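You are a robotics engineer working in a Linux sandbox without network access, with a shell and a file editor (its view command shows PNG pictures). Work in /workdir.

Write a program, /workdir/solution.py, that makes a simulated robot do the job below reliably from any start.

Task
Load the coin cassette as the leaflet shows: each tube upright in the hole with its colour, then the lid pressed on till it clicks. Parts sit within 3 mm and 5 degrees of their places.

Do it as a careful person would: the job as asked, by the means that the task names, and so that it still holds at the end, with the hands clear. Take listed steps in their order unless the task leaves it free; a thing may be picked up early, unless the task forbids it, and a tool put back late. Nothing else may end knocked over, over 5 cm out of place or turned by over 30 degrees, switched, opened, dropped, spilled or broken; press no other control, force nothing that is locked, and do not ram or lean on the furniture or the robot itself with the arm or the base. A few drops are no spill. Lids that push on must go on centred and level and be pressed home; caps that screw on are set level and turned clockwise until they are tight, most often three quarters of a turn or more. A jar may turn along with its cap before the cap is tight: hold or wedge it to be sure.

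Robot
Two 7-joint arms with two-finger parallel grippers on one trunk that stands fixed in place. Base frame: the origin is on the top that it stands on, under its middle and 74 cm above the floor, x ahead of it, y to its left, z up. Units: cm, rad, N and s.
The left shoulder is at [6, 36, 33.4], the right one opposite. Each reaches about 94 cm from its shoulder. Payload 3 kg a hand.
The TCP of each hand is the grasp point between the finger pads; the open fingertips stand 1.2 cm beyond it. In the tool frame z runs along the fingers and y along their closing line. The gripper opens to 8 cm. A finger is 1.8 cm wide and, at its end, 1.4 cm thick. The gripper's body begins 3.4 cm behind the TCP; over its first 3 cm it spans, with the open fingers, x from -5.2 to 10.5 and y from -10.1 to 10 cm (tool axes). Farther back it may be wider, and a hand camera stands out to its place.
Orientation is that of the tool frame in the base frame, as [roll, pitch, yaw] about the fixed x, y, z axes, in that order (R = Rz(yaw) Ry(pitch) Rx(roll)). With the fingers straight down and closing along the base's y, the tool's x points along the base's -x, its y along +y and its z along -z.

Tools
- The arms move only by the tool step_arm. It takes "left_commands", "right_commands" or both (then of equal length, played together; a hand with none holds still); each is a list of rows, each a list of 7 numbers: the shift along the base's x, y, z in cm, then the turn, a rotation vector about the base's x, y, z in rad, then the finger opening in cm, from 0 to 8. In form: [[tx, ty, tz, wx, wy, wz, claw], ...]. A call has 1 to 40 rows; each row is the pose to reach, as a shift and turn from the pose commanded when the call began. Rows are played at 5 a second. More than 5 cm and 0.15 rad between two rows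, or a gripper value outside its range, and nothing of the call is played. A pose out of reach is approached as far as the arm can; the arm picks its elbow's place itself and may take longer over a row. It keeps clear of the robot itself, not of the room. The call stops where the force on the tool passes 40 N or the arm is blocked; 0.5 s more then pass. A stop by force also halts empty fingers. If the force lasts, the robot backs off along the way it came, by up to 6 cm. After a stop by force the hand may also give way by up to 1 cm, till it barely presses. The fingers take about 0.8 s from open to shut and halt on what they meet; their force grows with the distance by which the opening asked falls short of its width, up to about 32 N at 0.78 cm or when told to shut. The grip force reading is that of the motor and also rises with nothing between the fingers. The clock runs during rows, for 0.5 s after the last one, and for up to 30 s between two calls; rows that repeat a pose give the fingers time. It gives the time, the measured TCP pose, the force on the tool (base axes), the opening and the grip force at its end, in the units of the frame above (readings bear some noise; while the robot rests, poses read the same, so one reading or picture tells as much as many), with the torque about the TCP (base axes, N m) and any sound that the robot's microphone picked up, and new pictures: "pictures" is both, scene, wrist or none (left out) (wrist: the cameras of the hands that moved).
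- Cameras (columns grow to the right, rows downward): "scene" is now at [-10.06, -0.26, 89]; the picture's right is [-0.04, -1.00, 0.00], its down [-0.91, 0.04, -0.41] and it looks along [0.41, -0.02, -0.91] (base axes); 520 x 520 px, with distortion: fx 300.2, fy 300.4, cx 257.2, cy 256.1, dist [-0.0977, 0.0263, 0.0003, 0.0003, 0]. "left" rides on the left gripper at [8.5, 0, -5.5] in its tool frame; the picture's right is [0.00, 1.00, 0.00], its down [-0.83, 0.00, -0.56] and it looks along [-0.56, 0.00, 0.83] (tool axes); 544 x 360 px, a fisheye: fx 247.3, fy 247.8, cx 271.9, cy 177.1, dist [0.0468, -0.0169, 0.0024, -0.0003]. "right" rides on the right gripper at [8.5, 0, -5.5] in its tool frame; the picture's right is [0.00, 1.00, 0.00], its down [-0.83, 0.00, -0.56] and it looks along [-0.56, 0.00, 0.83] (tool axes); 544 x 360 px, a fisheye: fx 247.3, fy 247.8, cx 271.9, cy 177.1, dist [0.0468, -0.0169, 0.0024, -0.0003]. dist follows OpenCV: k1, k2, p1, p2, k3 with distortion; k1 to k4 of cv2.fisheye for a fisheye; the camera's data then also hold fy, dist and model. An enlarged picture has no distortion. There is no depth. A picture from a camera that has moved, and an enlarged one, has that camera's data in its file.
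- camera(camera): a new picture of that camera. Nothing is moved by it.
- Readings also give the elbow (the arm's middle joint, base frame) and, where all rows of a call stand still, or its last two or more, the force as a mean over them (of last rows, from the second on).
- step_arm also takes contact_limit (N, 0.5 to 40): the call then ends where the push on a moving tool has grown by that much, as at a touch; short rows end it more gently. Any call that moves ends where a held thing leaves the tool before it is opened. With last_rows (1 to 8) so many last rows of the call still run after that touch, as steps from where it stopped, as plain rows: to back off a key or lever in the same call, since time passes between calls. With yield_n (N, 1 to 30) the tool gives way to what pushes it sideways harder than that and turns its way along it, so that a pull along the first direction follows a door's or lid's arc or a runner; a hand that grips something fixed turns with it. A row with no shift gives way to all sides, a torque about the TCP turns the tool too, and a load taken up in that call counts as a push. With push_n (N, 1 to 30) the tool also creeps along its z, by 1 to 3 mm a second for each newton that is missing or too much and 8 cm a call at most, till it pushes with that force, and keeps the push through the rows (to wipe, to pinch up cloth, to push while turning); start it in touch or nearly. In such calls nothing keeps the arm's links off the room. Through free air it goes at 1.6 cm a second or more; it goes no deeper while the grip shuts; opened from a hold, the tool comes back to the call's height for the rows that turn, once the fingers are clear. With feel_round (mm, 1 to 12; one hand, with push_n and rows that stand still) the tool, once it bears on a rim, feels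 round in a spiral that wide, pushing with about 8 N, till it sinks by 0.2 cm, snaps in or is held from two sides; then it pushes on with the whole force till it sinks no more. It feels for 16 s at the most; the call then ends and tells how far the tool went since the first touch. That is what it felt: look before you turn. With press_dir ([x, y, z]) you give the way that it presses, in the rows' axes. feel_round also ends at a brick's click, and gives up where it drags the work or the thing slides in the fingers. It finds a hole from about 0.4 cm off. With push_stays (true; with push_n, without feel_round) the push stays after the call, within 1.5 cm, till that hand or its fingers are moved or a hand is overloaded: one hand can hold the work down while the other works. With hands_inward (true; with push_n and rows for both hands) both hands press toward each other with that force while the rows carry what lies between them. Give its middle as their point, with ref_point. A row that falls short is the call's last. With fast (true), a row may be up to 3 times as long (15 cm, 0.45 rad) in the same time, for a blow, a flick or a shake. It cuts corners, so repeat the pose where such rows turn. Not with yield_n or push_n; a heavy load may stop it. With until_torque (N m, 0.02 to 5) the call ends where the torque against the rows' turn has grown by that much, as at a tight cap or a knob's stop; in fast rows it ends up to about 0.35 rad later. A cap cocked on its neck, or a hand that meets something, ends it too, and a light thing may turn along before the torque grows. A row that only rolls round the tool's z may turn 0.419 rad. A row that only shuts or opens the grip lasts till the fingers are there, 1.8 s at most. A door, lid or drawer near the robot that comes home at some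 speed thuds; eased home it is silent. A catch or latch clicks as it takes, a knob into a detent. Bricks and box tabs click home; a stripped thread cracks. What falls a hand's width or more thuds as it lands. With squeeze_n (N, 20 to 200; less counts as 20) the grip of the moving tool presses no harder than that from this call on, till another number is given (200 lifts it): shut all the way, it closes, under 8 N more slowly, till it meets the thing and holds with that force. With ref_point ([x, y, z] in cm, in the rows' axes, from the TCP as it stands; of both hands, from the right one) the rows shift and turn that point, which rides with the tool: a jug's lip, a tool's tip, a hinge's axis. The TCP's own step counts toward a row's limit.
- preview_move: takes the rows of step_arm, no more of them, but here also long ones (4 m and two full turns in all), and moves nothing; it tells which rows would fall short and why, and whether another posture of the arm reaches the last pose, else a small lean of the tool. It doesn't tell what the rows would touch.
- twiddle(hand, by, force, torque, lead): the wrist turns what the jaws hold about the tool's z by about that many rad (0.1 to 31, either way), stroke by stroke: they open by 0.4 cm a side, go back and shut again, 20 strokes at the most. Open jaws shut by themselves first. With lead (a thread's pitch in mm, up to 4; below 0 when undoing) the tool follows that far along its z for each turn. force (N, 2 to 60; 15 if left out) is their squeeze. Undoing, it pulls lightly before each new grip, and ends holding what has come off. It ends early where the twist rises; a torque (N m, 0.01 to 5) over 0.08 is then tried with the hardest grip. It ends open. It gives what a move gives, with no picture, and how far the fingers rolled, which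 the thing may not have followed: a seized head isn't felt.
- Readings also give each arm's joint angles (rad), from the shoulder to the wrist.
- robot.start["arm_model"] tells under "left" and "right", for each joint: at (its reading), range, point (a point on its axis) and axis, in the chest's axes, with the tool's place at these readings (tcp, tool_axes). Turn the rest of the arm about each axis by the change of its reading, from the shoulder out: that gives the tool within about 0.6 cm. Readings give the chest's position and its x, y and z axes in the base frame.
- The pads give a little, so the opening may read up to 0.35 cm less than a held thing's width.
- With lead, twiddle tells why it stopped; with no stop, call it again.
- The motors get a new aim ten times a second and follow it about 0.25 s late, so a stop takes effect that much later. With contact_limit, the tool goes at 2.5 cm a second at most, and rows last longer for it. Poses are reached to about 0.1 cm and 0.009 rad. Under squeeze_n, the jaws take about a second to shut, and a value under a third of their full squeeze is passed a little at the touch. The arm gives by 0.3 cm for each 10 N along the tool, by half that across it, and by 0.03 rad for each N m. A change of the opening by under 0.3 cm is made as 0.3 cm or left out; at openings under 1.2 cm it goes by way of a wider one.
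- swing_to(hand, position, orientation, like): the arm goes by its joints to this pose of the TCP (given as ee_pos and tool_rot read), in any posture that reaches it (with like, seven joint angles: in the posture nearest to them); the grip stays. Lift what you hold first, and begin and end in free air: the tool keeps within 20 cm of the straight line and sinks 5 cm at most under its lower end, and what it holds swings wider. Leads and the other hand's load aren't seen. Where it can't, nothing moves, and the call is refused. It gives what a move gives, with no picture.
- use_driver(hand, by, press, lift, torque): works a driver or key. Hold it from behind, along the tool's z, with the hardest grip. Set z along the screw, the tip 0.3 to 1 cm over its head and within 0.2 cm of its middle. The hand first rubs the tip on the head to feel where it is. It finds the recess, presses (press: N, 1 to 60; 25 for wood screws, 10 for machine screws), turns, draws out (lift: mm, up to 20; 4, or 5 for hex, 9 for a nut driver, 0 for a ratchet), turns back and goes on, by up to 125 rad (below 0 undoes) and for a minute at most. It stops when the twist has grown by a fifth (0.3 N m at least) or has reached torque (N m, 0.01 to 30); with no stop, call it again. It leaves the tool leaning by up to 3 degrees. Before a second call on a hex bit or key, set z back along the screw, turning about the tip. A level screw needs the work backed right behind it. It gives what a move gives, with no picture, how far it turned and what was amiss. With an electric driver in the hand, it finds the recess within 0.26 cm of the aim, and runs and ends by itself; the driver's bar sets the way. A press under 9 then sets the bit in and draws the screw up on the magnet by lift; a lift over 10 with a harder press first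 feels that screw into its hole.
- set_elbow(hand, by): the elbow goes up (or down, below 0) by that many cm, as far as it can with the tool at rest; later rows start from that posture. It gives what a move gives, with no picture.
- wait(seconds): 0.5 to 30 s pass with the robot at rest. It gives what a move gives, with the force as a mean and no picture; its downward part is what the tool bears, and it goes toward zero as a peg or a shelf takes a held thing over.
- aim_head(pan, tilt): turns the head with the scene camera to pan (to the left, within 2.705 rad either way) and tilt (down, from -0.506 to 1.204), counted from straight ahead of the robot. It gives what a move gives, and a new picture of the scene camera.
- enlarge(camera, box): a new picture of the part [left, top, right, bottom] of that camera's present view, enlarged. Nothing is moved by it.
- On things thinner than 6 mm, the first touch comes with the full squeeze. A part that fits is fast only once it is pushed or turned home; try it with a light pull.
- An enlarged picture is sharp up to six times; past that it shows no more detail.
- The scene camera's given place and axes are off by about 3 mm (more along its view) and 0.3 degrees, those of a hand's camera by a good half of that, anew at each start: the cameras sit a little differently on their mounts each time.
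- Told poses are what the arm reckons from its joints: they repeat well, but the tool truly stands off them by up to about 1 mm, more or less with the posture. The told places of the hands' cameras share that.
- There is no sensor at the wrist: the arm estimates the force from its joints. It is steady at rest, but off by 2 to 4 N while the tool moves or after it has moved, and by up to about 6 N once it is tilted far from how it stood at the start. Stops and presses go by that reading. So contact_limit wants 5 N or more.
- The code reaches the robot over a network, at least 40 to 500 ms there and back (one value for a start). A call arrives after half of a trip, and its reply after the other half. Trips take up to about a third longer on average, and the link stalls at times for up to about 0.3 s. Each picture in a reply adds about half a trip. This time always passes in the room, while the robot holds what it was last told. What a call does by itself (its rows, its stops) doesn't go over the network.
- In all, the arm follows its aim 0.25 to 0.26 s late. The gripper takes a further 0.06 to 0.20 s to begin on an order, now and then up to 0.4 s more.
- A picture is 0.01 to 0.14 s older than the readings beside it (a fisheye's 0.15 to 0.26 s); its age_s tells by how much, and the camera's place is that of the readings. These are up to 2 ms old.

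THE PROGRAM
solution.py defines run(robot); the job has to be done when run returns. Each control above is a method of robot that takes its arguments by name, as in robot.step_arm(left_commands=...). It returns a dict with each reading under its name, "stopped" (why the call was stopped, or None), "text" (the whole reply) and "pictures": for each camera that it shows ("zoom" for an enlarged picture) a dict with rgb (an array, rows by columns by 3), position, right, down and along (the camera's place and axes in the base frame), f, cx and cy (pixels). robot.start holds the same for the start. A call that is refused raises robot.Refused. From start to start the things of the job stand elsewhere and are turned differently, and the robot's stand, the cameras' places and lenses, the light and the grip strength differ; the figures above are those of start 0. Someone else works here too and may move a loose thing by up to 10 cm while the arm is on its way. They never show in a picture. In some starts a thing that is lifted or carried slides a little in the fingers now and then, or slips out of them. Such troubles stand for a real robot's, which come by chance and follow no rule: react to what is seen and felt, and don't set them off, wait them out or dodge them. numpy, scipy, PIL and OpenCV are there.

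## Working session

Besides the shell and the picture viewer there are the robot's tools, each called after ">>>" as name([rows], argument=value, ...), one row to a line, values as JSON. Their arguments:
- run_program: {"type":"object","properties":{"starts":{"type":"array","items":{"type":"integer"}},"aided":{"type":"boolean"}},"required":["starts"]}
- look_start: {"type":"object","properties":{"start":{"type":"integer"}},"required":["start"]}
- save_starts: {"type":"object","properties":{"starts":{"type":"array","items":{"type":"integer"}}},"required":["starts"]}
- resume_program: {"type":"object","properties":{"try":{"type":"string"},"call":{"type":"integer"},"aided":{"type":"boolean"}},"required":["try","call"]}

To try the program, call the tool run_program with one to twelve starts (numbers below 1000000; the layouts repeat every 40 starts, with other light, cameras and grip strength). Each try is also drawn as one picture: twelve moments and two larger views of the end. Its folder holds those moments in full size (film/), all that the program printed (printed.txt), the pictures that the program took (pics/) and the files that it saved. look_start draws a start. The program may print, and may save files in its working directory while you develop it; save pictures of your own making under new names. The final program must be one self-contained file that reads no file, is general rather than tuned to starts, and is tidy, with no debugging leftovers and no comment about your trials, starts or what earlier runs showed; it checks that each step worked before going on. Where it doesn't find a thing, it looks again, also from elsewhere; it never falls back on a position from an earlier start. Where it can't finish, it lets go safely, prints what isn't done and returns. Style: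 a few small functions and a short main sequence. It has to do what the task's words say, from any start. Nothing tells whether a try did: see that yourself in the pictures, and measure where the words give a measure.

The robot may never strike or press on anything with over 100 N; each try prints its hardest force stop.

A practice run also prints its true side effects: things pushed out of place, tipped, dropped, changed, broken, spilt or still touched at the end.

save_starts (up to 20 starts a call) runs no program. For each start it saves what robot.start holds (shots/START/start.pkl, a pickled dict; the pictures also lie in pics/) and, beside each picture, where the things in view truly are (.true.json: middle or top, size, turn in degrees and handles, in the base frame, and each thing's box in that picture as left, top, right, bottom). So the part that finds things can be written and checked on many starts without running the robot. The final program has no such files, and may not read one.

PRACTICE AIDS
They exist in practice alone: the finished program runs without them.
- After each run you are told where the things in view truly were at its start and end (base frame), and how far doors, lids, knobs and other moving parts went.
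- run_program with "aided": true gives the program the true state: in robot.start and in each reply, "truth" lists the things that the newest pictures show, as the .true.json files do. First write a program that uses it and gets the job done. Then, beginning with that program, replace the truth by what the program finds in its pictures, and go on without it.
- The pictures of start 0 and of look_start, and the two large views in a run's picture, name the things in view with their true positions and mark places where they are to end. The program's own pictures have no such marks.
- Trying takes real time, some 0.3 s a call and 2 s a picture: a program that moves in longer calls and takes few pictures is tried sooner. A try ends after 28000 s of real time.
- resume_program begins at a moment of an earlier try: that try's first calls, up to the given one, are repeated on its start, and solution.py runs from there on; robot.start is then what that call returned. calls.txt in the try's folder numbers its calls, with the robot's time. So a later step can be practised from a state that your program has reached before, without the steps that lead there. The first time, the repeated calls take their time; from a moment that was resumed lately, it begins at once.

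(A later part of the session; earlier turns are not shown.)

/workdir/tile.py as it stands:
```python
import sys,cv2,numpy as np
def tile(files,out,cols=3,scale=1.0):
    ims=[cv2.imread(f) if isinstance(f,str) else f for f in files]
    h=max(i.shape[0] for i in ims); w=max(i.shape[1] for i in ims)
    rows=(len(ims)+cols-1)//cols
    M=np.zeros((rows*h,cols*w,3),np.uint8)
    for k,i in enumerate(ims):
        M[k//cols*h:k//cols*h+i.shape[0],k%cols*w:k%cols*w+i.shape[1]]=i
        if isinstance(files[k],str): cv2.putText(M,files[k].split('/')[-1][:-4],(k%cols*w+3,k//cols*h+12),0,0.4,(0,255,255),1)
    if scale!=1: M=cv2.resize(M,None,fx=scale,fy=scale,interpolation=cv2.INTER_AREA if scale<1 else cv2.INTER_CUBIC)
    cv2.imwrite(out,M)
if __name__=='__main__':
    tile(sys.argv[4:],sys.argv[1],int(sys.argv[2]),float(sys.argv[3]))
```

>>> run_program(starts=[0,4,5,7,13,14,15,23,24,25,27,29], aided=true)

```text
start 0: the program ran to its end; ended at 9 s after 9 calls; force stops 0; side effects: none; picture: runs/009_start0/film.png
truly, at the start (base frame, cm): cassette frame middle [40.1, -1.0, 6.4], turned -79.0 degrees; two euro tube middle [46.9, -29.9, 5.3], turned 19.0 degrees; one euro tube middle [22.0, 12.2, 5.3], turned 63.0 degrees; fifty cent tube middle [12.0, -25.4, 5.3], turned 38.0 degrees; twenty cent tube middle [42.7, 23.2, 6.0], turned -66.0 degrees; ten cent tube middle [24.5, -24.4, 6.0], turned -101.0 degrees; five cent tube middle [43.0, 28.0, 6.0], turned -77.0 degrees; cassette lid middle [18.9, -6.2, 0.8], turned -123.0 degrees; masking tape middle [65.8, -48.0, 1.3], turned -90.0 degrees; tube stand middle [43.0, 28.0, 1.4], turned -94.0 degrees; leaflet middle [58.9, -3.5, 13.3], turned -91.0 degrees; oil can middle [66.8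, -72.0, 9.3], turned -70.0 degrees
truly, at the end (base frame, cm): cassette frame middle [40.1, -1.0, 6.4], turned -79.0 degrees; two euro tube middle [46.9, -29.9, 5.3], turned 19.0 degrees; one euro tube middle [22.0, 12.2, 5.3], turned 63.0 degrees; fifty cent tube middle [12.0, -25.4, 5.3], turned 38.0 degrees; twenty cent tube middle [42.7, 23.2, 6.0], turned -66.0 degrees; ten cent tube middle [24.5, -24.4, 6.0], turned -101.0 degrees; five cent tube middle [43.0, 28.0, 6.0], turned -77.0 degrees; cassette lid middle [18.9, -6.2, 0.8], turned -123.0 degrees
left go [48.23 41.86 42.  ] err [-0.04  0.    0.02] [ 0.    -0.002  0.   ] F [-0.4, -0.3, -0.7] T [0.05, -0.06, -0.01] w 8.0 0.0 q [-0.117, -0.422, -0.017, 2.278, -0.007, 1.283, -0.131] None
left go [40 55 40] err [ 0.01 -0.02 -0.06] [-0.001 -0.002 -0.001] F [-1.2, 0.2, 1.6] T [0.07, -0.41, 0.0] w 8.0 0.0 q [-0.232, -0.218, -0.154, 2.1, -0.218, 1.744, -0.36] None
right go [ 69.43 -35.99  42.  ] err [0.   0.   0.05] [0. 0. 0.] F [-0.9, -1.3, -0.9] T [-0.12, -0.19, 0.05] w 8.0 0.0 q [0.012, 0.234, -0.012, 1.534, 0.003, 1.372, -0.002] None
right go [ 40 -55  40] err [ 0.04  0.   -0.04] [ 0.005  0.    -0.001] F [-1.7, 0.8, 1.1] T [-0.25, -0.31, -0.07] w 8.0 0.1 q [-0.185, -0.216, -0.197, 2.096, -0.222, 1.749, -0.353] None

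start 4: the program ran to its end; ended at 10 s after 10 calls; force stops 0; side effects: none; picture: runs/009_start4/film.png
truly, at the start (base frame, cm): cassette frame middle [32.1, -8.8, 6.4], turned -95.0 degrees; two euro tube middle [42.5, -8.8, 5.3], turned 118.0 degrees; one euro tube middle [51.3, 12.7, 1.4], turned -122.0 degrees; fifty cent tube middle [42.4, -32.4, 5.3], turned 103.0 degrees; twenty cent tube middle [40.8, 16.7, 6.0], turned -92.0 degrees; ten cent tube middle [30.6, -35.8, 6.0], turned -91.0 degrees; five cent tube middle [43.2, 20.9, 6.0], turned -103.0 degrees; cassette lid middle [13.1, -4.0, 0.8], turned -77.0 degrees; leaflet middle [59.2, -13.6, 13.3], turned -89.0 degrees; tube stand middle [43.2, 20.9, 1.4], turned -120.0 degrees
truly, at the end (base frame, cm): cassette frame middle [32.1, -8.8, 6.4], turned -95.0 degrees; two euro tube middle [42.5, -8.8, 5.3], turned 118.0 degrees; one euro tube middle [51.3, 12.7, 1.4], turned -122.0 degrees; fifty cent tube middle [42.4, -32.4, 5.3], turned 103.0 degrees; twenty cent tube middle [40.8, 16.7, 6.0], turned -92.0 degrees; ten cent tube middle [30.6, -35.8, 6.0], turned -91.0 degrees; five cent tube middle [43.2, 20.9, 6.0], turned -103.0 degrees; cassette lid middle [13.1, -4.0, 0.8], turned -77.0 degrees; tube stand middle [31.3, -40.6, 1.4], turned -82.0 degrees
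left go [53.61 32.03 42.  ] err [-0.08  0.    0.01] [-0.    -0.002  0.   ] F [0.2, 0.0, -0.9] T [0.09, 0.11, -0.12] w 8.0 0.0 q [0.052, -0.264, 0.03, 2.131, 0.007, 1.272, 0.077] None
left go [40 55 40] err [-0.03  0.    0.04] [-0.001 -0.     0.002] F [1.5, -1.6, -0.5] T [0.42, 0.17, -0.22] w 8.0 0.0 q [-0.148, -0.22, -0.23, 2.096, -0.229, 1.752, -0.344] None
right go [54.11 -9.97 42.  ] err [-0.07 -0.06 -0.03] [0. 0. 0.] F [0.5, 1.0, 0.2] T [-0.06, -0.04, -0.09] w 8.0 0.1 q [0.401, -0.051, 0.093, 1.902, 0.003, 1.29, 0.49] None
right go [ 40 -55  40] err [0.14 0.1  0.01] [-0.001 -0.002  0.004] F [-0.2, 0.5, -0.9] T [-0.04, 0.07, -0.01] w 8.0 0.2 q [0.019, -0.23, -0.379, 2.094, -0.251, 1.756, -0.316] None

start 5: the program ran to its end; ended at 11 s after 9 calls; force stops 0; side effects: none; picture: runs/009_start5/film.png
truly, at the start (base frame, cm): cassette frame middle [25.2, -14.5, 6.4], turned 68.0 degrees; two euro tube middle [1.1, -16.0, 5.3], turned -53.0 degrees; one euro tube middle [28.1, 17.2, 5.3], turned 91.0 degrees; fifty cent tube middle [33.0, -33.3, 5.3], turned 180.0 degrees; twenty cent tube middle [10.8, 6.9, 6.0], turned -71.0 degrees; ten cent tube middle [22.4, -34.2, 6.0], turned -99.0 degrees; five cent tube middle [11.6, 11.7, 6.0], turned -82.0 degrees; cassette lid middle [10.3, -13.0, 0.8], turned -82.0 degrees; leaflet middle [47.5, -19.4, 13.3], turned -88.0 degrees
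truly, at the end (base frame, cm): cassette frame middle [25.2, -14.5, 6.4], turned 68.0 degrees; two euro tube middle [1.1, -16.0, 5.3], turned -53.0 degrees; one euro tube middle [28.1, 17.2, 5.3], turned 91.0 degrees; fifty cent tube middle [33.0, -33.3, 5.3], turned 180.0 degrees; twenty cent tube middle [10.8, 6.9, 6.0], turned -71.0 degrees; ten cent tube middle [22.4, -34.2, 6.0], turned -99.0 degrees; five cent tube middle [11.6, 11.7, 6.0], turned -82.0 degrees; cassette lid middle [10.3, -13.0, 0.8], turned -82.0 degrees; masking tape middle [50.8, -63.0, 1.3], turned -90.0 degrees
left go [49.88 25.42 42.  ] err [-0.06  0.    0.06] [0.    0.    0.002] F [0.4, 0.4, 0.6] T [0.08, 0.07, -0.19] w 8.0 0.0 q [0.152, -0.344, 0.073, 2.206, 0.026, 1.278, 0.216] None
left go [40 55 40] err [ 0.05  0.01 -0.03] [-0.001 -0.002 -0.001] F [1.2, -1.3, 0.5] T [0.33, 0.15, -0.19] w 8.0 0.0 q [-0.093, -0.223, -0.281, 2.098, -0.237, 1.751, -0.335] None
right go [ 46.82 -12.65  42.  ] err [-0.06 -0.07  0.05] [-0.    -0.    -0.001] F [0.8, -1.1, -1.0] T [0.02, -0.09, -0.09] w 8.0 0.1 q [1.14, -0.34, -0.546, 2.149, -0.18, 1.292, 0.668] None
right go [ 40 -55  40] err [-0.06 -0.03 -0.06] [ 0.003 -0.001  0.002] F [-0.6, 1.4, -1.2] T [-0.3, 0.06, 0.2] w 8.0 0.0 q [0.895, -0.545, -1.075, 2.068, -0.487, 1.897, -0.014] None

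start 7: the program ran to its end; ended at 11 s after 9 calls; force stops 0; side effects: none; picture: runs/009_start7/film.png
truly, at the start (base frame, cm): cassette frame middle [23.9, -17.6, 6.4], turned 174.0 degrees; two euro tube middle [19.4, -32.9, 5.3], turned 74.0 degrees; one euro tube middle [41.1, -5.3, 5.3], turned -164.0 degrees; fifty cent tube middle [41.9, -38.3, 5.3], turned -111.0 degrees; twenty cent tube middle [35.8, 12.1, 6.0], turned -58.0 degrees; ten cent tube middle [31.9, -35.3, 6.0], turned -104.0 degrees; five cent tube middle [35.5, 16.8, 6.0], turned -69.0 degrees; cassette lid middle [24.0, 11.6, 0.8], turned 101.0 degrees; leaflet middle [56.3, -14.8, 13.3], turned -91.0 degrees; tube stand middle [35.5, 16.8, 1.4], turned -86.0 degrees; tube stand middle [31.5, -40.1, 1.4], turned -95.0 degrees
truly, at the end (base frame, cm): cassette frame middle [23.9, -17.6, 6.4], turned 174.0 degrees; two euro tube middle [19.4, -32.9, 5.3], turned 74.0 degrees; one euro tube middle [41.1, -5.3, 5.3], turned -164.0 degrees; fifty cent tube middle [41.9, -38.3, 5.3], turned -111.0 degrees; twenty cent tube middle [35.8, 12.1, 6.0], turned -58.0 degrees; ten cent tube middle [31.9, -35.3, 6.0], turned -104.0 degrees; five cent tube middle [35.5, 16.8, 6.0], turned -69.0 degrees; cassette lid middle [24.0, 11.6, 0.8], turned 101.0 degrees; tube stand middle [31.5, -40.1, 1.4], turned -95.0 degrees
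left go [61.91 14.84 42.  ] err [ 0.01 -0.01  0.04] [-0.     0.002 -0.   ] F [1.6, 0.3, -1.0] T [-0.05, 0.15, 0.16] w 8.02 0.2 q [0.276, 0.112, 0.093, 1.7, -0.01, 1.33, 0.37] None
left go [40 55 40] err [-0.12  0.02 -0.06] [-0.001 -0.005 -0.002] F [0.6, -1.4, -0.2] T [0.05, -0.06, -0.04] w 8.02 0.1 q [-0.082, -0.23, -0.291, 2.103, -0.239, 1.747, -0.335] None
right go [ 54.33 -30.13  42.  ] err [-0.06  0.01  0.03] [ 0.    -0.002  0.   ] F [-0.8, -1.2, -1.1] T [-0.15, -0.04, -0.01] w 8.02 0.0 q [0.035, -0.236, 0.077, 2.103, 0.019, 1.272, 0.106] None
right go [ 40 -55  40] err [ 0.02 -0.07  0.04] [ 0.001  0.    -0.   ] F [0.5, -0.7, 0.3] T [-0.14, 0.21, -0.21] w 8.02 0.0 q [-0.178, -0.216, -0.204, 2.094, -0.225, 1.751, -0.351] None

start 13: the program ran to its end; ended at 12 s after 10 calls; force stops 0; side effects: none; picture: runs/009_start13/film.png
truly, at the start (base frame, cm): cassette frame middle [41.2, -1.4, 6.4], turned -95.0 degrees; two euro tube middle [43.8, -30.1, 1.4], turned 118.0 degrees; one euro tube middle [19.4, 21.8, 5.3], turned 164.0 degrees; fifty cent tube middle [10.2, -24.0, 5.3], turned -122.0 degrees; twenty cent tube middle [39.1, 24.7, 6.0], turned -76.0 degrees; ten cent tube middle [31.0, -26.2, 6.0], turned -72.0 degrees; five cent tube middle [40.3, 29.4, 6.0], turned -87.0 degrees; cassette lid middle [20.5, -9.9, 0.8], turned -9.0 degrees; leaflet middle [60.3, -6.6, 13.3], turned -94.0 degrees; tube stand middle [40.3, 29.4, 1.4], turned -104.0 degrees
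truly, at the end (base frame, cm): cassette frame middle [41.2, -1.4, 6.4], turned -95.0 degrees; two euro tube middle [43.8, -30.1, 1.4], turned 118.0 degrees; one euro tube middle [19.4, 21.8, 5.3], turned 164.0 degrees; fifty cent tube middle [10.2, -24.0, 5.3], turned -122.0 degrees; twenty cent tube middle [39.1, 24.7, 6.0], turned -76.0 degrees; ten cent tube middle [31.0, -26.2, 6.0], turned -72.0 degrees; five cent tube middle [40.3, 29.4, 6.0], turned -87.0 degrees; cassette lid middle [20.5, -9.9, 0.8], turned -9.0 degrees
left go [48.72 46.28 42.  ] err [-0.07 -0.02  0.01] [0. 0. 0.] F [1.3, 0.8, -0.5] T [-0.29, 0.36, -0.15] w 7.99 0.2 q [-0.215, -0.382, -0.019, 2.244, -0.007, 1.278, -0.232] None
left go [40 55 40] err [ 0.   -0.02 -0.02] [-0.001  0.    -0.003] F [0.7, 0.1, 1.5] T [-0.02, 0.17, -0.09] w 7.99 0.1 q [-0.297, -0.216, -0.094, 2.1, -0.209, 1.742, -0.372] None
right go [48.47 -1.94 42.  ] err [-0.04 -0.02 -0.01] [0. 0. 0.] F [-0.8, 0.2, -0.3] T [0.11, -0.09, -0.01] w 7.99 0.1 q [0.574, -0.058, 0.099, 1.909, 0.005, 1.29, 0.672] None
right go [ 40 -55  40] err [0.05 0.01 0.05] [-0.001  0.002  0.001] F [-1.2, -0.4, -0.7] T [0.34, -0.24, 0.13] w 7.99 0.0 q [0.161, -0.246, -0.506, 2.091, -0.274, 1.768, -0.288] None

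start 14: the program ran to its end; ended at 10 s after 10 calls; force stops 0; side effects: none; picture: runs/009_start14/film.png
truly, at the start (base frame, cm): cassette frame middle [37.1, 9.6, 6.4], turned -97.0 degrees; two euro tube middle [26.6, -21.3, 1.4], turned 87.0 degrees; one euro tube middle [37.7, 48.5, 5.3], turned -116.0 degrees; fifty cent tube middle [13.0, -2.0, 5.3], turned 46.0 degrees; twenty cent tube middle [34.4, 31.5, 6.0], turned -59.0 degrees; ten cent tube middle [38.8, -12.3, 6.0], turned -103.0 degrees; five cent tube middle [34.1, 36.3, 6.0], turned -70.0 degrees; cassette lid middle [15.3, 15.9, 0.8], turned 33.0 degrees; leaflet middle [62.6, 3.9, 13.3], turned -90.0 degrees; tube stand middle [34.1, 36.3, 1.4], turned -87.0 degrees; tube stand middle [38.4, -17.1, 1.4], turned -94.0 degrees
truly, at the end (base frame, cm): cassette frame middle [37.1, 9.6, 6.4], turned -97.0 degrees; two euro tube middle [26.6, -21.3, 1.4], turned 87.0 degrees; one euro tube middle [37.7, 48.5, 5.3], turned -116.0 degrees; fifty cent tube middle [13.0, -2.0, 5.3], turned 46.0 degrees; twenty cent tube middle [34.4, 31.5, 6.0], turned -59.0 degrees; ten cent tube middle [38.8, -12.3, 6.0], turned -103.0 degrees; five cent tube middle [34.1, 36.3, 6.0], turned -70.0 degrees; cassette lid middle [15.3, 15.9, 0.8], turned 33.0 degrees; tube stand middle [34.1, 36.3, 1.4], turned -87.0 degrees
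left go [42.76 51.81 42.  ] err [-0.06 -0.03  0.05] [-0.    -0.002 -0.   ] F [-1.1, 0.8, -1.2] T [0.22, -0.17, -0.18] w 7.99 0.1 q [-0.398, -0.506, -0.007, 2.347, -0.002, 1.3, -0.405] None
left go [40 55 40] err [ 0.08  0.   -0.09] [ 0.001 -0.001 -0.002] F [-2.1, 0.9, -1.8] T [0.19, -0.18, 0.16] w 7.99 0.1 q [-0.429, -0.215, 0.028, 2.101, -0.194, 1.735, -0.389] None
right go [56.54 10.94 42.  ] err [ 0.03 -0.04  0.03] [ 0.002  0.    -0.   ] F [-0.4, 1.1, -1.8] T [-0.1, -0.05, 0.08] w 7.99 0.0 q [0.702, 0.449, 0.063, 1.222, -0.026, 1.471, 0.761] None
right go [ 40 -55  40] err [ 0.03  0.06 -0.06] [0.001 0.    0.001] F [2.5, 0.7, 2.4] T [0.01, 0.14, 0.19] w 7.99 0.1 q [0.152, -0.246, -0.499, 2.094, -0.272, 1.765, -0.291] None

start 15: the program ran to its end; ended at 11 s after 9 calls; force stops 0; side effects: none; picture: runs/009_start15/film.png
truly, at the start (base frame, cm): cassette frame middle [38.7, -11.8, 6.4], turned 85.0 degrees; two euro tube middle [43.3, -31.1, 5.3], turned 115.0 degrees; one euro tube middle [17.0, 13.3, 5.3], turned -112.0 degrees; twenty cent tube middle [34.5, 14.9, 6.0], turned -96.0 degrees; ten cent tube middle [20.8, -32.0, 6.0], turned -89.0 degrees; five cent tube middle [37.3, 18.9, 6.0], turned -107.0 degrees; cassette lid middle [17.6, -10.3, 0.8], turned 135.0 degrees; leaflet middle [60.3, -3.3, 13.3], turned -93.0 degrees; tube stand middle [37.3, 18.9, 1.4], turned -124.0 degrees
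truly, at the end (base frame, cm): cassette frame middle [38.7, -11.8, 6.4], turned 85.0 degrees; two euro tube middle [43.3, -31.1, 5.3], turned 115.0 degrees; one euro tube middle [17.0, 13.3, 5.3], turned -112.0 degrees; fifty cent tube middle [26.7, -51.4, 5.3], turned -79.0 degrees; twenty cent tube middle [34.5, 14.9, 6.0], turned -96.0 degrees; ten cent tube middle [20.8, -32.0, 6.0], turned -89.0 degrees; five cent tube middle [37.3, 18.9, 6.0], turned -107.0 degrees; cassette lid middle [17.6, -10.3, 0.8], turned 135.0 degrees
left go [62.83 29.91 42.  ] err [-0.07  0.    0.04] [0. 0. 0.] F [-0.6, -0.2, -1.6] T [-0.04, -0.01, -0.02] w 7.99 0.0 q [0.075, 0.026, 0.033, 1.81, 0.0, 1.307, 0.106] None
left go [40 55 40] err [ 0.15  0.02 -0.02] [-0.001 -0.005 -0.003] F [-3.0, -1.6, 1.2] T [0.08, -0.3, -0.13] w 7.99 0.0 q [-0.159, -0.218, -0.22, 2.096, -0.225, 1.745, -0.349] None
right go [ 67.64 -13.62  42.  ] err [ 0.01 -0.01 -0.04] [0. 0. 0.] F [-0.2, 0.4, 0.5] T [-0.16, -0.11, -0.03] w 7.99 0.2 q [0.298, 0.312, 0.061, 1.426, -0.019, 1.405, 0.36] None
right go [ 40 -55  40] err [-0.03  0.    0.06] [0.005 0.002 0.002] F [1.8, 0.7, 1.0] T [-0.03, 0.33, -0.1] w 7.99 0.0 q [-0.087, -0.223, -0.286, 2.094, -0.236, 1.756, -0.339] None

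start 23: the program ran to its end; ended at 14 s after 9 calls; force stops 0; side effects: none; picture: runs/009_start23/film.png
truly, at the start (base frame, cm): cassette frame middle [38.7, -12.1, 6.4], turned -70.0 degrees; two euro tube middle [24.5, -35.6, 5.3], turned 23.0 degrees; one euro tube middle [41.4, 26.9, 5.3], turned 163.0 degrees; fifty cent tube middle [18.8, -39.0, 5.3], turned -85.0 degrees; twenty cent tube middle [25.7, 9.1, 6.0], turned -68.0 degrees; ten cent tube middle [33.7, -34.1, 6.0], turned -79.0 degrees; five cent tube middle [26.2, 13.9, 6.0], turned -79.0 degrees; cassette lid middle [17.3, -10.4, 0.8], turned 82.0 degrees; leaflet middle [60.1, -14.8, 13.3], turned -87.0 degrees
truly, at the end (base frame, cm): cassette frame middle [38.7, -12.1, 6.4], turned -70.0 degrees; two euro tube middle [24.5, -35.6, 5.3], turned 23.0 degrees; one euro tube middle [41.4, 26.9, 5.3], turned 163.0 degrees; fifty cent tube middle [18.8, -39.0, 5.3], turned -85.0 degrees; twenty cent tube middle [25.7, 9.1, 6.0], turned -68.0 degrees; ten cent tube middle [33.7, -34.1, 6.0], turned -79.0 degrees; five cent tube middle [26.2, 13.9, 6.0], turned -79.0 degrees; cassette lid middle [17.3, -10.4, 0.8], turned 82.0 degrees; tube stand middle [35.4, -38.6, 1.4], turned -70.0 degrees
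left go [58.36 33.16 42.  ] err [-0.02  0.03 -0.01] [0. 0. 0.] F [-0.5, -0.5, -0.1] T [-0.06, -0.08, -0.08] w 7.99 0.1 q [0.049, -0.119, 0.005, 1.977, 0.0, 1.281, 0.052] None
left go [40 55 40] err [ 0.   -0.02 -0.03] [-0.001 -0.003  0.002] F [-0.8, 0.7, -1.0] T [0.05, -0.14, 0.0] w 7.99 0.0 q [-0.152, -0.222, -0.227, 2.1, -0.227, 1.747, -0.344] None
right go [54.03 -9.24 42.  ] err [-0.06 -0.03  0.03] [ 0.    -0.002  0.   ] F [0.7, 0.8, 1.1] T [-0.24, 0.08, 0.07] w 7.99 0.1 q [0.412, -0.042, 0.094, 1.89, 0.003, 1.292, 0.506] None
right go [ 40 -55  40] err [ 0.14  0.06 -0.01] [ 0.001 -0.002 -0.002] F [2.7, 1.0, 2.5] T [-0.07, 0.36, 0.12] w 7.99 0.1 q [0.023, -0.23, -0.384, 2.094, -0.25, 1.758, -0.312] None

start 24: the program ran to its end; ended at 10 s after 10 calls; force stops 0; side effects: none; picture: runs/009_start24/film.png
truly, at the start (base frame, cm): cassette frame middle [37.1, -7.3, 6.4], turned -92.0 degrees; two euro tube middle [47.2, -30.9, 5.3], turned 116.0 degrees; one euro tube middle [8.3, 11.3, 1.4], turned 63.0 degrees; fifty cent tube middle [47.5, -19.3, 5.3], turned 108.0 degrees; twenty cent tube middle [23.2, 2.2, 6.0], turned -57.0 degrees; ten cent tube middle [37.1, -26.9, 6.0], turned -88.0 degrees; five cent tube middle [22.7, 7.0, 6.0], turned -68.0 degrees; cassette lid middle [15.3, -15.0, 0.8], turned -141.0 degrees; leaflet middle [61.5, -10.3, 13.3], turned -90.0 degrees; tube stand middle [38.0, -31.6, 1.4], turned -79.0 degrees
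truly, at the end (base frame, cm): cassette frame middle [37.1, -7.3, 6.4], turned -92.0 degrees; two euro tube middle [47.2, -30.9, 5.3], turned 116.0 degrees; one euro tube middle [8.3, 11.3, 1.4], turned 63.0 degrees; fifty cent tube middle [47.5, -19.3, 5.3], turned 108.0 degrees; twenty cent tube middle [23.2, 2.2, 6.0], turned -57.0 degrees; ten cent tube middle [37.1, -26.9, 6.0], turned -88.0 degrees; five cent tube middle [22.7, 7.0, 6.0], turned -68.0 degrees; cassette lid middle [15.3, -15.0, 0.8], turned -141.0 degrees
left go [51.23 26.35 42.  ] err [-0.04 -0.01 -0.01] [ 0.     0.    -0.002] F [-0.3, -1.0, -0.8] T [-0.02, -0.01, -0.14] w 8.02 0.0 q [0.112, -0.309, 0.087, 2.175, 0.03, 1.276, 0.188] None
left go [40 55 40] err [ 0.02  0.   -0.02] [0.    0.003 0.001] F [-0.6, -0.2, 0.6] T [-0.33, -0.2, 0.04] w 8.02 0.1 q [-0.126, -0.22, -0.25, 2.096, -0.232, 1.752, -0.34] None
right go [ 52.11 -15.96  42.  ] err [-0.05 -0.03  0.02] [ 0.001  0.    -0.   ] F [0.1, 0.0, 0.5] T [0.02, -0.12, 0.17] w 8.02 0.1 q [0.312, -0.187, 0.089, 2.051, 0.017, 1.276, 0.394] None
right go [ 40 -55  40] err [ 0.14  0.05 -0.07] [ 0.001  0.002 -0.001] F [2.9, -1.0, -0.4] T [0.07, 0.12, 0.22] w 8.02 0.1 q [-0.014, -0.225, -0.351, 2.094, -0.246, 1.756, -0.321] None

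start 25: the program ran to its end; ended at 11 s after 10 calls; force stops 0; side effects: none; picture: runs/009_start25/film.png
truly, at the start (base frame, cm): cassette frame middle [38.9, -7.2, 6.4], turned -77.0 degrees; two euro tube middle [47.5, -25.5, 5.3], turned 39.0 degrees; one euro tube middle [18.3, 26.9, 5.3], turned 37.0 degrees; fifty cent tube middle [27.9, -44.2, 1.4], turned 154.0 degrees; twenty cent tube middle [18.2, 6.6, 6.0], turned -101.0 degrees; ten cent tube middle [33.8, -26.7, 6.0], turned -99.0 degrees; five cent tube middle [21.2, 10.4, 6.0], turned -112.0 degrees; cassette lid middle [21.0, -21.5, 0.8], turned -69.0 degrees; leaflet middle [62.2, -3.1, 13.3], turned -90.0 degrees
truly, at the end (base frame, cm): cassette frame middle [38.9, -7.2, 6.4], turned -77.0 degrees; two euro tube middle [47.5, -25.5, 5.3], turned 39.0 degrees; one euro tube middle [18.3, 26.9, 5.3], turned 37.0 degrees; fifty cent tube middle [27.9, -44.2, 1.4], turned 154.0 degrees; twenty cent tube middle [18.2, 6.6, 6.0], turned -101.0 degrees; ten cent tube middle [33.8, -26.7, 6.0], turned -99.0 degrees; five cent tube middle [21.2, 10.4, 6.0], turned -112.0 degrees; cassette lid middle [21.0, -21.5, 0.8], turned -69.0 degrees
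left go [53.2  41.23 42.  ] err [-0.02  0.03  0.02] [0. 0. 0.] F [-0.5, -0.2, -0.4] T [-0.08, 0.03, -0.04] w 8.0 0.1 q [-0.099, -0.271, -0.01, 2.136, -0.003, 1.274, -0.11] None
left go [40 55 40] err [-0.01  0.01 -0.02] [-0.003  0.     0.   ] F [0.6, 3.3, -0.3] T [-0.41, 0.16, 0.05] w 8.0 0.2 q [-0.229, -0.216, -0.159, 2.098, -0.216, 1.747, -0.36] None
right go [55.11 -5.87 42.  ] err [-0.01 -0.04  0.02] [ 0.     0.    -0.002] F [1.2, 0.7, -1.1] T [-0.11, -0.05, -0.15] w 8.0 0.0 q [0.464, 0.042, 0.087, 1.789, -0.003, 1.311, 0.552] None
right go [ 40 -55  40] err [0.03 0.09 0.05] [0.003 0.003 0.002] F [-0.2, -1.1, 0.6] T [0.12, -0.14, 0.02] w 8.0 0.0 q [0.04, -0.232, -0.4, 2.093, -0.253, 1.765, -0.314] None

start 27: the program ran to its end; ended at 11 s after 9 calls; force stops 0; side effects: none; picture: runs/009_start27/film.png
truly, at the start (base frame, cm): cassette frame middle [30.2, -14.0, 6.4], turned -90.0 degrees; two euro tube middle [40.7, -29.5, 5.3], turned -101.0 degrees; one euro tube middle [23.6, 24.8, 5.3], turned 72.0 degrees; fifty cent tube middle [20.3, -44.7, 5.3], turned -7.0 degrees; twenty cent tube middle [40.2, 7.2, 6.0], turned -31.0 degrees; ten cent tube middle [33.0, -38.8, 6.0], turned -98.0 degrees; five cent tube middle [37.7, 11.3, 6.0], turned -42.0 degrees; cassette lid middle [15.1, -10.6, 0.8], turned -115.0 degrees; leaflet middle [56.7, -15.6, 13.3], turned -92.0 degrees; tube stand middle [37.7, 11.3, 1.4], turned -59.0 degrees; tube stand middle [33.1, -43.6, 1.4], turned -89.0 degrees
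truly, at the end (base frame, cm): cassette frame middle [30.2, -14.0, 6.4], turned -90.0 degrees; two euro tube middle [40.7, -29.5, 5.3], turned -101.0 degrees; one euro tube middle [23.6, 24.8, 5.3], turned 72.0 degrees; fifty cent tube middle [20.3, -44.7, 5.3], turned -7.0 degrees; twenty cent tube middle [40.2, 7.2, 6.0], turned -31.0 degrees; ten cent tube middle [33.0, -38.8, 6.0], turned -98.0 degrees; five cent tube middle [37.7, 11.3, 6.0], turned -42.0 degrees; cassette lid middle [15.1, -10.6, 0.8], turned -115.0 degrees; tube stand middle [33.1, -43.6, 1.4], turned -89.0 degrees; masking tape middle [60.8, -63.0, 1.3], turned -90.0 degrees
left go [57.76 28.7  42.  ] err [-0.01 -0.04 -0.01] [ 0.    -0.002 -0.   ] F [-0.4, -0.8, -1.3] T [-0.07, -0.15, -0.1] w 8.0 0.1 q [0.07, -0.124, 0.068, 1.984, 0.009, 1.279, 0.134] None
left go [40 55 40] err [-0.03  0.06  0.05] [-0.005 -0.002 -0.001] F [0.0, 0.3, -0.8] T [-0.14, -0.12, -0.11] w 8.0 0.1 q [-0.162, -0.222, -0.22, 2.098, -0.225, 1.749, -0.351] None
right go [ 53.75 -15.69  42.  ] err [-0.06 -0.01  0.03] [0. 0. 0.] F [0.3, -1.1, -1.8] T [0.11, 0.07, 0.09] w 8.0 0.0 q [0.312, -0.138, 0.086, 1.998, 0.012, 1.281, 0.393] None
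right go [ 40 -55  40] err [ 0.13  0.05 -0.07] [-0.001 -0.     0.002] F [1.1, 1.1, 0.5] T [-0.23, 0.24, 0.16] w 8.0 0.1 q [-0.019, -0.225, -0.346, 2.094, -0.246, 1.754, -0.323] None

start 29: the program ran to its end; ended at 13 s after 9 calls; force stops 0; side effects: none; picture: runs/009_start29/film.png
truly, at the start (base frame, cm): cassette frame middle [33.8, -15.0, 6.4], turned -74.0 degrees; two euro tube middle [12.3, -22.2, 5.3], turned 179.0 degrees; one euro tube middle [22.3, 2.8, 5.3], turned 145.0 degrees; fifty cent tube middle [38.7, -39.9, 5.3], turned -15.0 degrees; twenty cent tube middle [37.4, 5.3, 6.0], turned -58.0 degrees; ten cent tube middle [18.4, -35.6, 6.0], turned -77.0 degrees; five cent tube middle [37.1, 10.0, 6.0], turned -69.0 degrees; cassette lid middle [19.7, -15.4, 0.8], turned -90.0 degrees; leaflet middle [56.3, -12.2, 13.3], turned -84.0 degrees; tube stand middle [37.1, 10.0, 1.4], turned -86.0 degrees; masking tape middle [60.8, -63.0, 1.3], turned -90.0 degrees
truly, at the end (base frame, cm): cassette frame middle [33.8, -15.0, 6.4], turned -74.0 degrees; two euro tube middle [12.3, -22.2, 5.3], turned 179.0 degrees; one euro tube middle [22.3, 2.8, 5.3], turned 145.0 degrees; fifty cent tube middle [38.7, -39.9, 5.3], turned -15.0 degrees; twenty cent tube middle [37.4, 5.3, 6.0], turned -58.0 degrees; ten cent tube middle [18.4, -35.6, 6.0], turned -77.0 degrees; five cent tube middle [37.1, 10.0, 6.0], turned -69.0 degrees; cassette lid middle [19.7, -15.4, 0.8], turned -90.0 degrees; masking tape middle [60.8, -63.0, 1.3], turned -90.0 degrees
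left go [52.69 19.02 42.  ] err [-0.09 -0.02  0.01] [ 0.    -0.002 -0.   ] F [-1.4, -1.6, -0.6] T [0.24, -0.02, 0.06] w 8.02 0.1 q [0.239, -0.206, 0.101, 2.072, 0.021, 1.274, 0.333] None
left go [40 55 40] err [-0.01  0.08 -0.08] [-0.005  0.     0.001] F [-0.5, -0.8, -1.9] T [0.13, 0.39, 0.06] w 8.02 0.0 q [-0.063, -0.223, -0.311, 2.096, -0.237, 1.754, -0.333] None
right go [ 57.33 -35.96  42.  ] err [-0.02 -0.02  0.02] [0. 0. 0.] F [1.1, 0.5, -0.5] T [-0.09, 0.08, -0.31] w 8.02 0.0 q [0.033, -0.152, -0.03, 2.016, -0.005, 1.278, 0.003] None
right go [ 40 -55  40] err [ 0.09 -0.01 -0.02] [-0.001 -0.002  0.001] F [4.1, 2.1, 0.9] T [-0.04, 0.55, -0.08] w 8.02 0.0 q [-0.145, -0.22, -0.232, 2.096, -0.23, 1.747, -0.342] None
```

```bash
cd /workdir; ls runs/009_start25 runs/009_start25/pics; find . -name truth.json | head -3; python3 tile.py v/a.png 3 0.9 runs/009_start{5,27,25}/pics/008_zoom.png runs/009_start{5,27,25}/pics/007_right.png;  python3 tile.py v/b.png 5 0.6 runs/009_start{4,13,14,24,25}/pics/010_zoom.png runs/009_start{0,5,7,15,27}/pics/009_zoom.png
```

```text
runs/009_start25:
calls.txt
film
film.png
pics
printed.txt
solution.py
truth.json

runs/009_start25/pics:
000_left.json
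000_left.png
000_right.json
000_right.png
000_scene.json
000_scene.png
006_scene.json
006_scene.png
007_left.json
007_left.png
008_right.json
008_right.png
009_zoom.json
009_zoom.png
010_zoom.json
010_zoom.png
011_zoom.json
011_zoom.png
./runs/009_start23/truth.json
./runs/009_start13/truth.json
./runs/009_start24/truth.json[ WARN:0@0.007] global loadsave.cpp:275 findDecoder imread_('runs/009_start5/pics/008_zoom.png'): can't open/read file: check file path/integrity
[ WARN:0@0.008] global loadsave.cpp:275 findDecoder imread_('runs/009_start27/pics/008_zoom.png'): can't open/read file: check file path/integrity
[ WARN:0@0.008] global loadsave.cpp:275 findDecoder imread_('runs/009_start25/pics/008_zoom.png'): can't open/read file: check file path/integrity
[ WARN:0@0.008] global loadsave.cpp:275 findDecoder imread_('runs/009_start5/pics/007_right.png'): can't open/read file: check file path/integrity
[ WARN:0@0.008] global loadsave.cpp:275 findDecoder imread_('runs/009_start27/pics/007_right.png'): can't open/read file: check file path/integrity
[ WARN:0@0.008] global loadsave.cpp:275 findDecoder imread_('runs/009_start25/pics/007_right.png'): can't open/read file: check file path/integrity
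Traceback (most recent call last):
  File "/workdir/tile.py", line 13, in <module>
    tile(sys.argv[4:],sys.argv[1],int(sys.argv[2]),float(sys.argv[3]))
    ~~~~^^^^^^^^^^^^^^^^^^^^^^^^^^^^^^^^^^^^^^^^^^^^^^^^^^^^^^^^^^^^^^
  File "/workdir/tile.py", line 4, in tile
    h=max(i.shape[0] for i in ims); w=max(i.shape[1] for i in ims)
  File "/workdir/tile.py", line 4, in <genexpr>
    h=max(i.shape[0] for i in ims); w=max(i.shape[1] for i in ims)
          ^^^^^^^
AttributeError: 'NoneType' object has no attribute 'shape'
```

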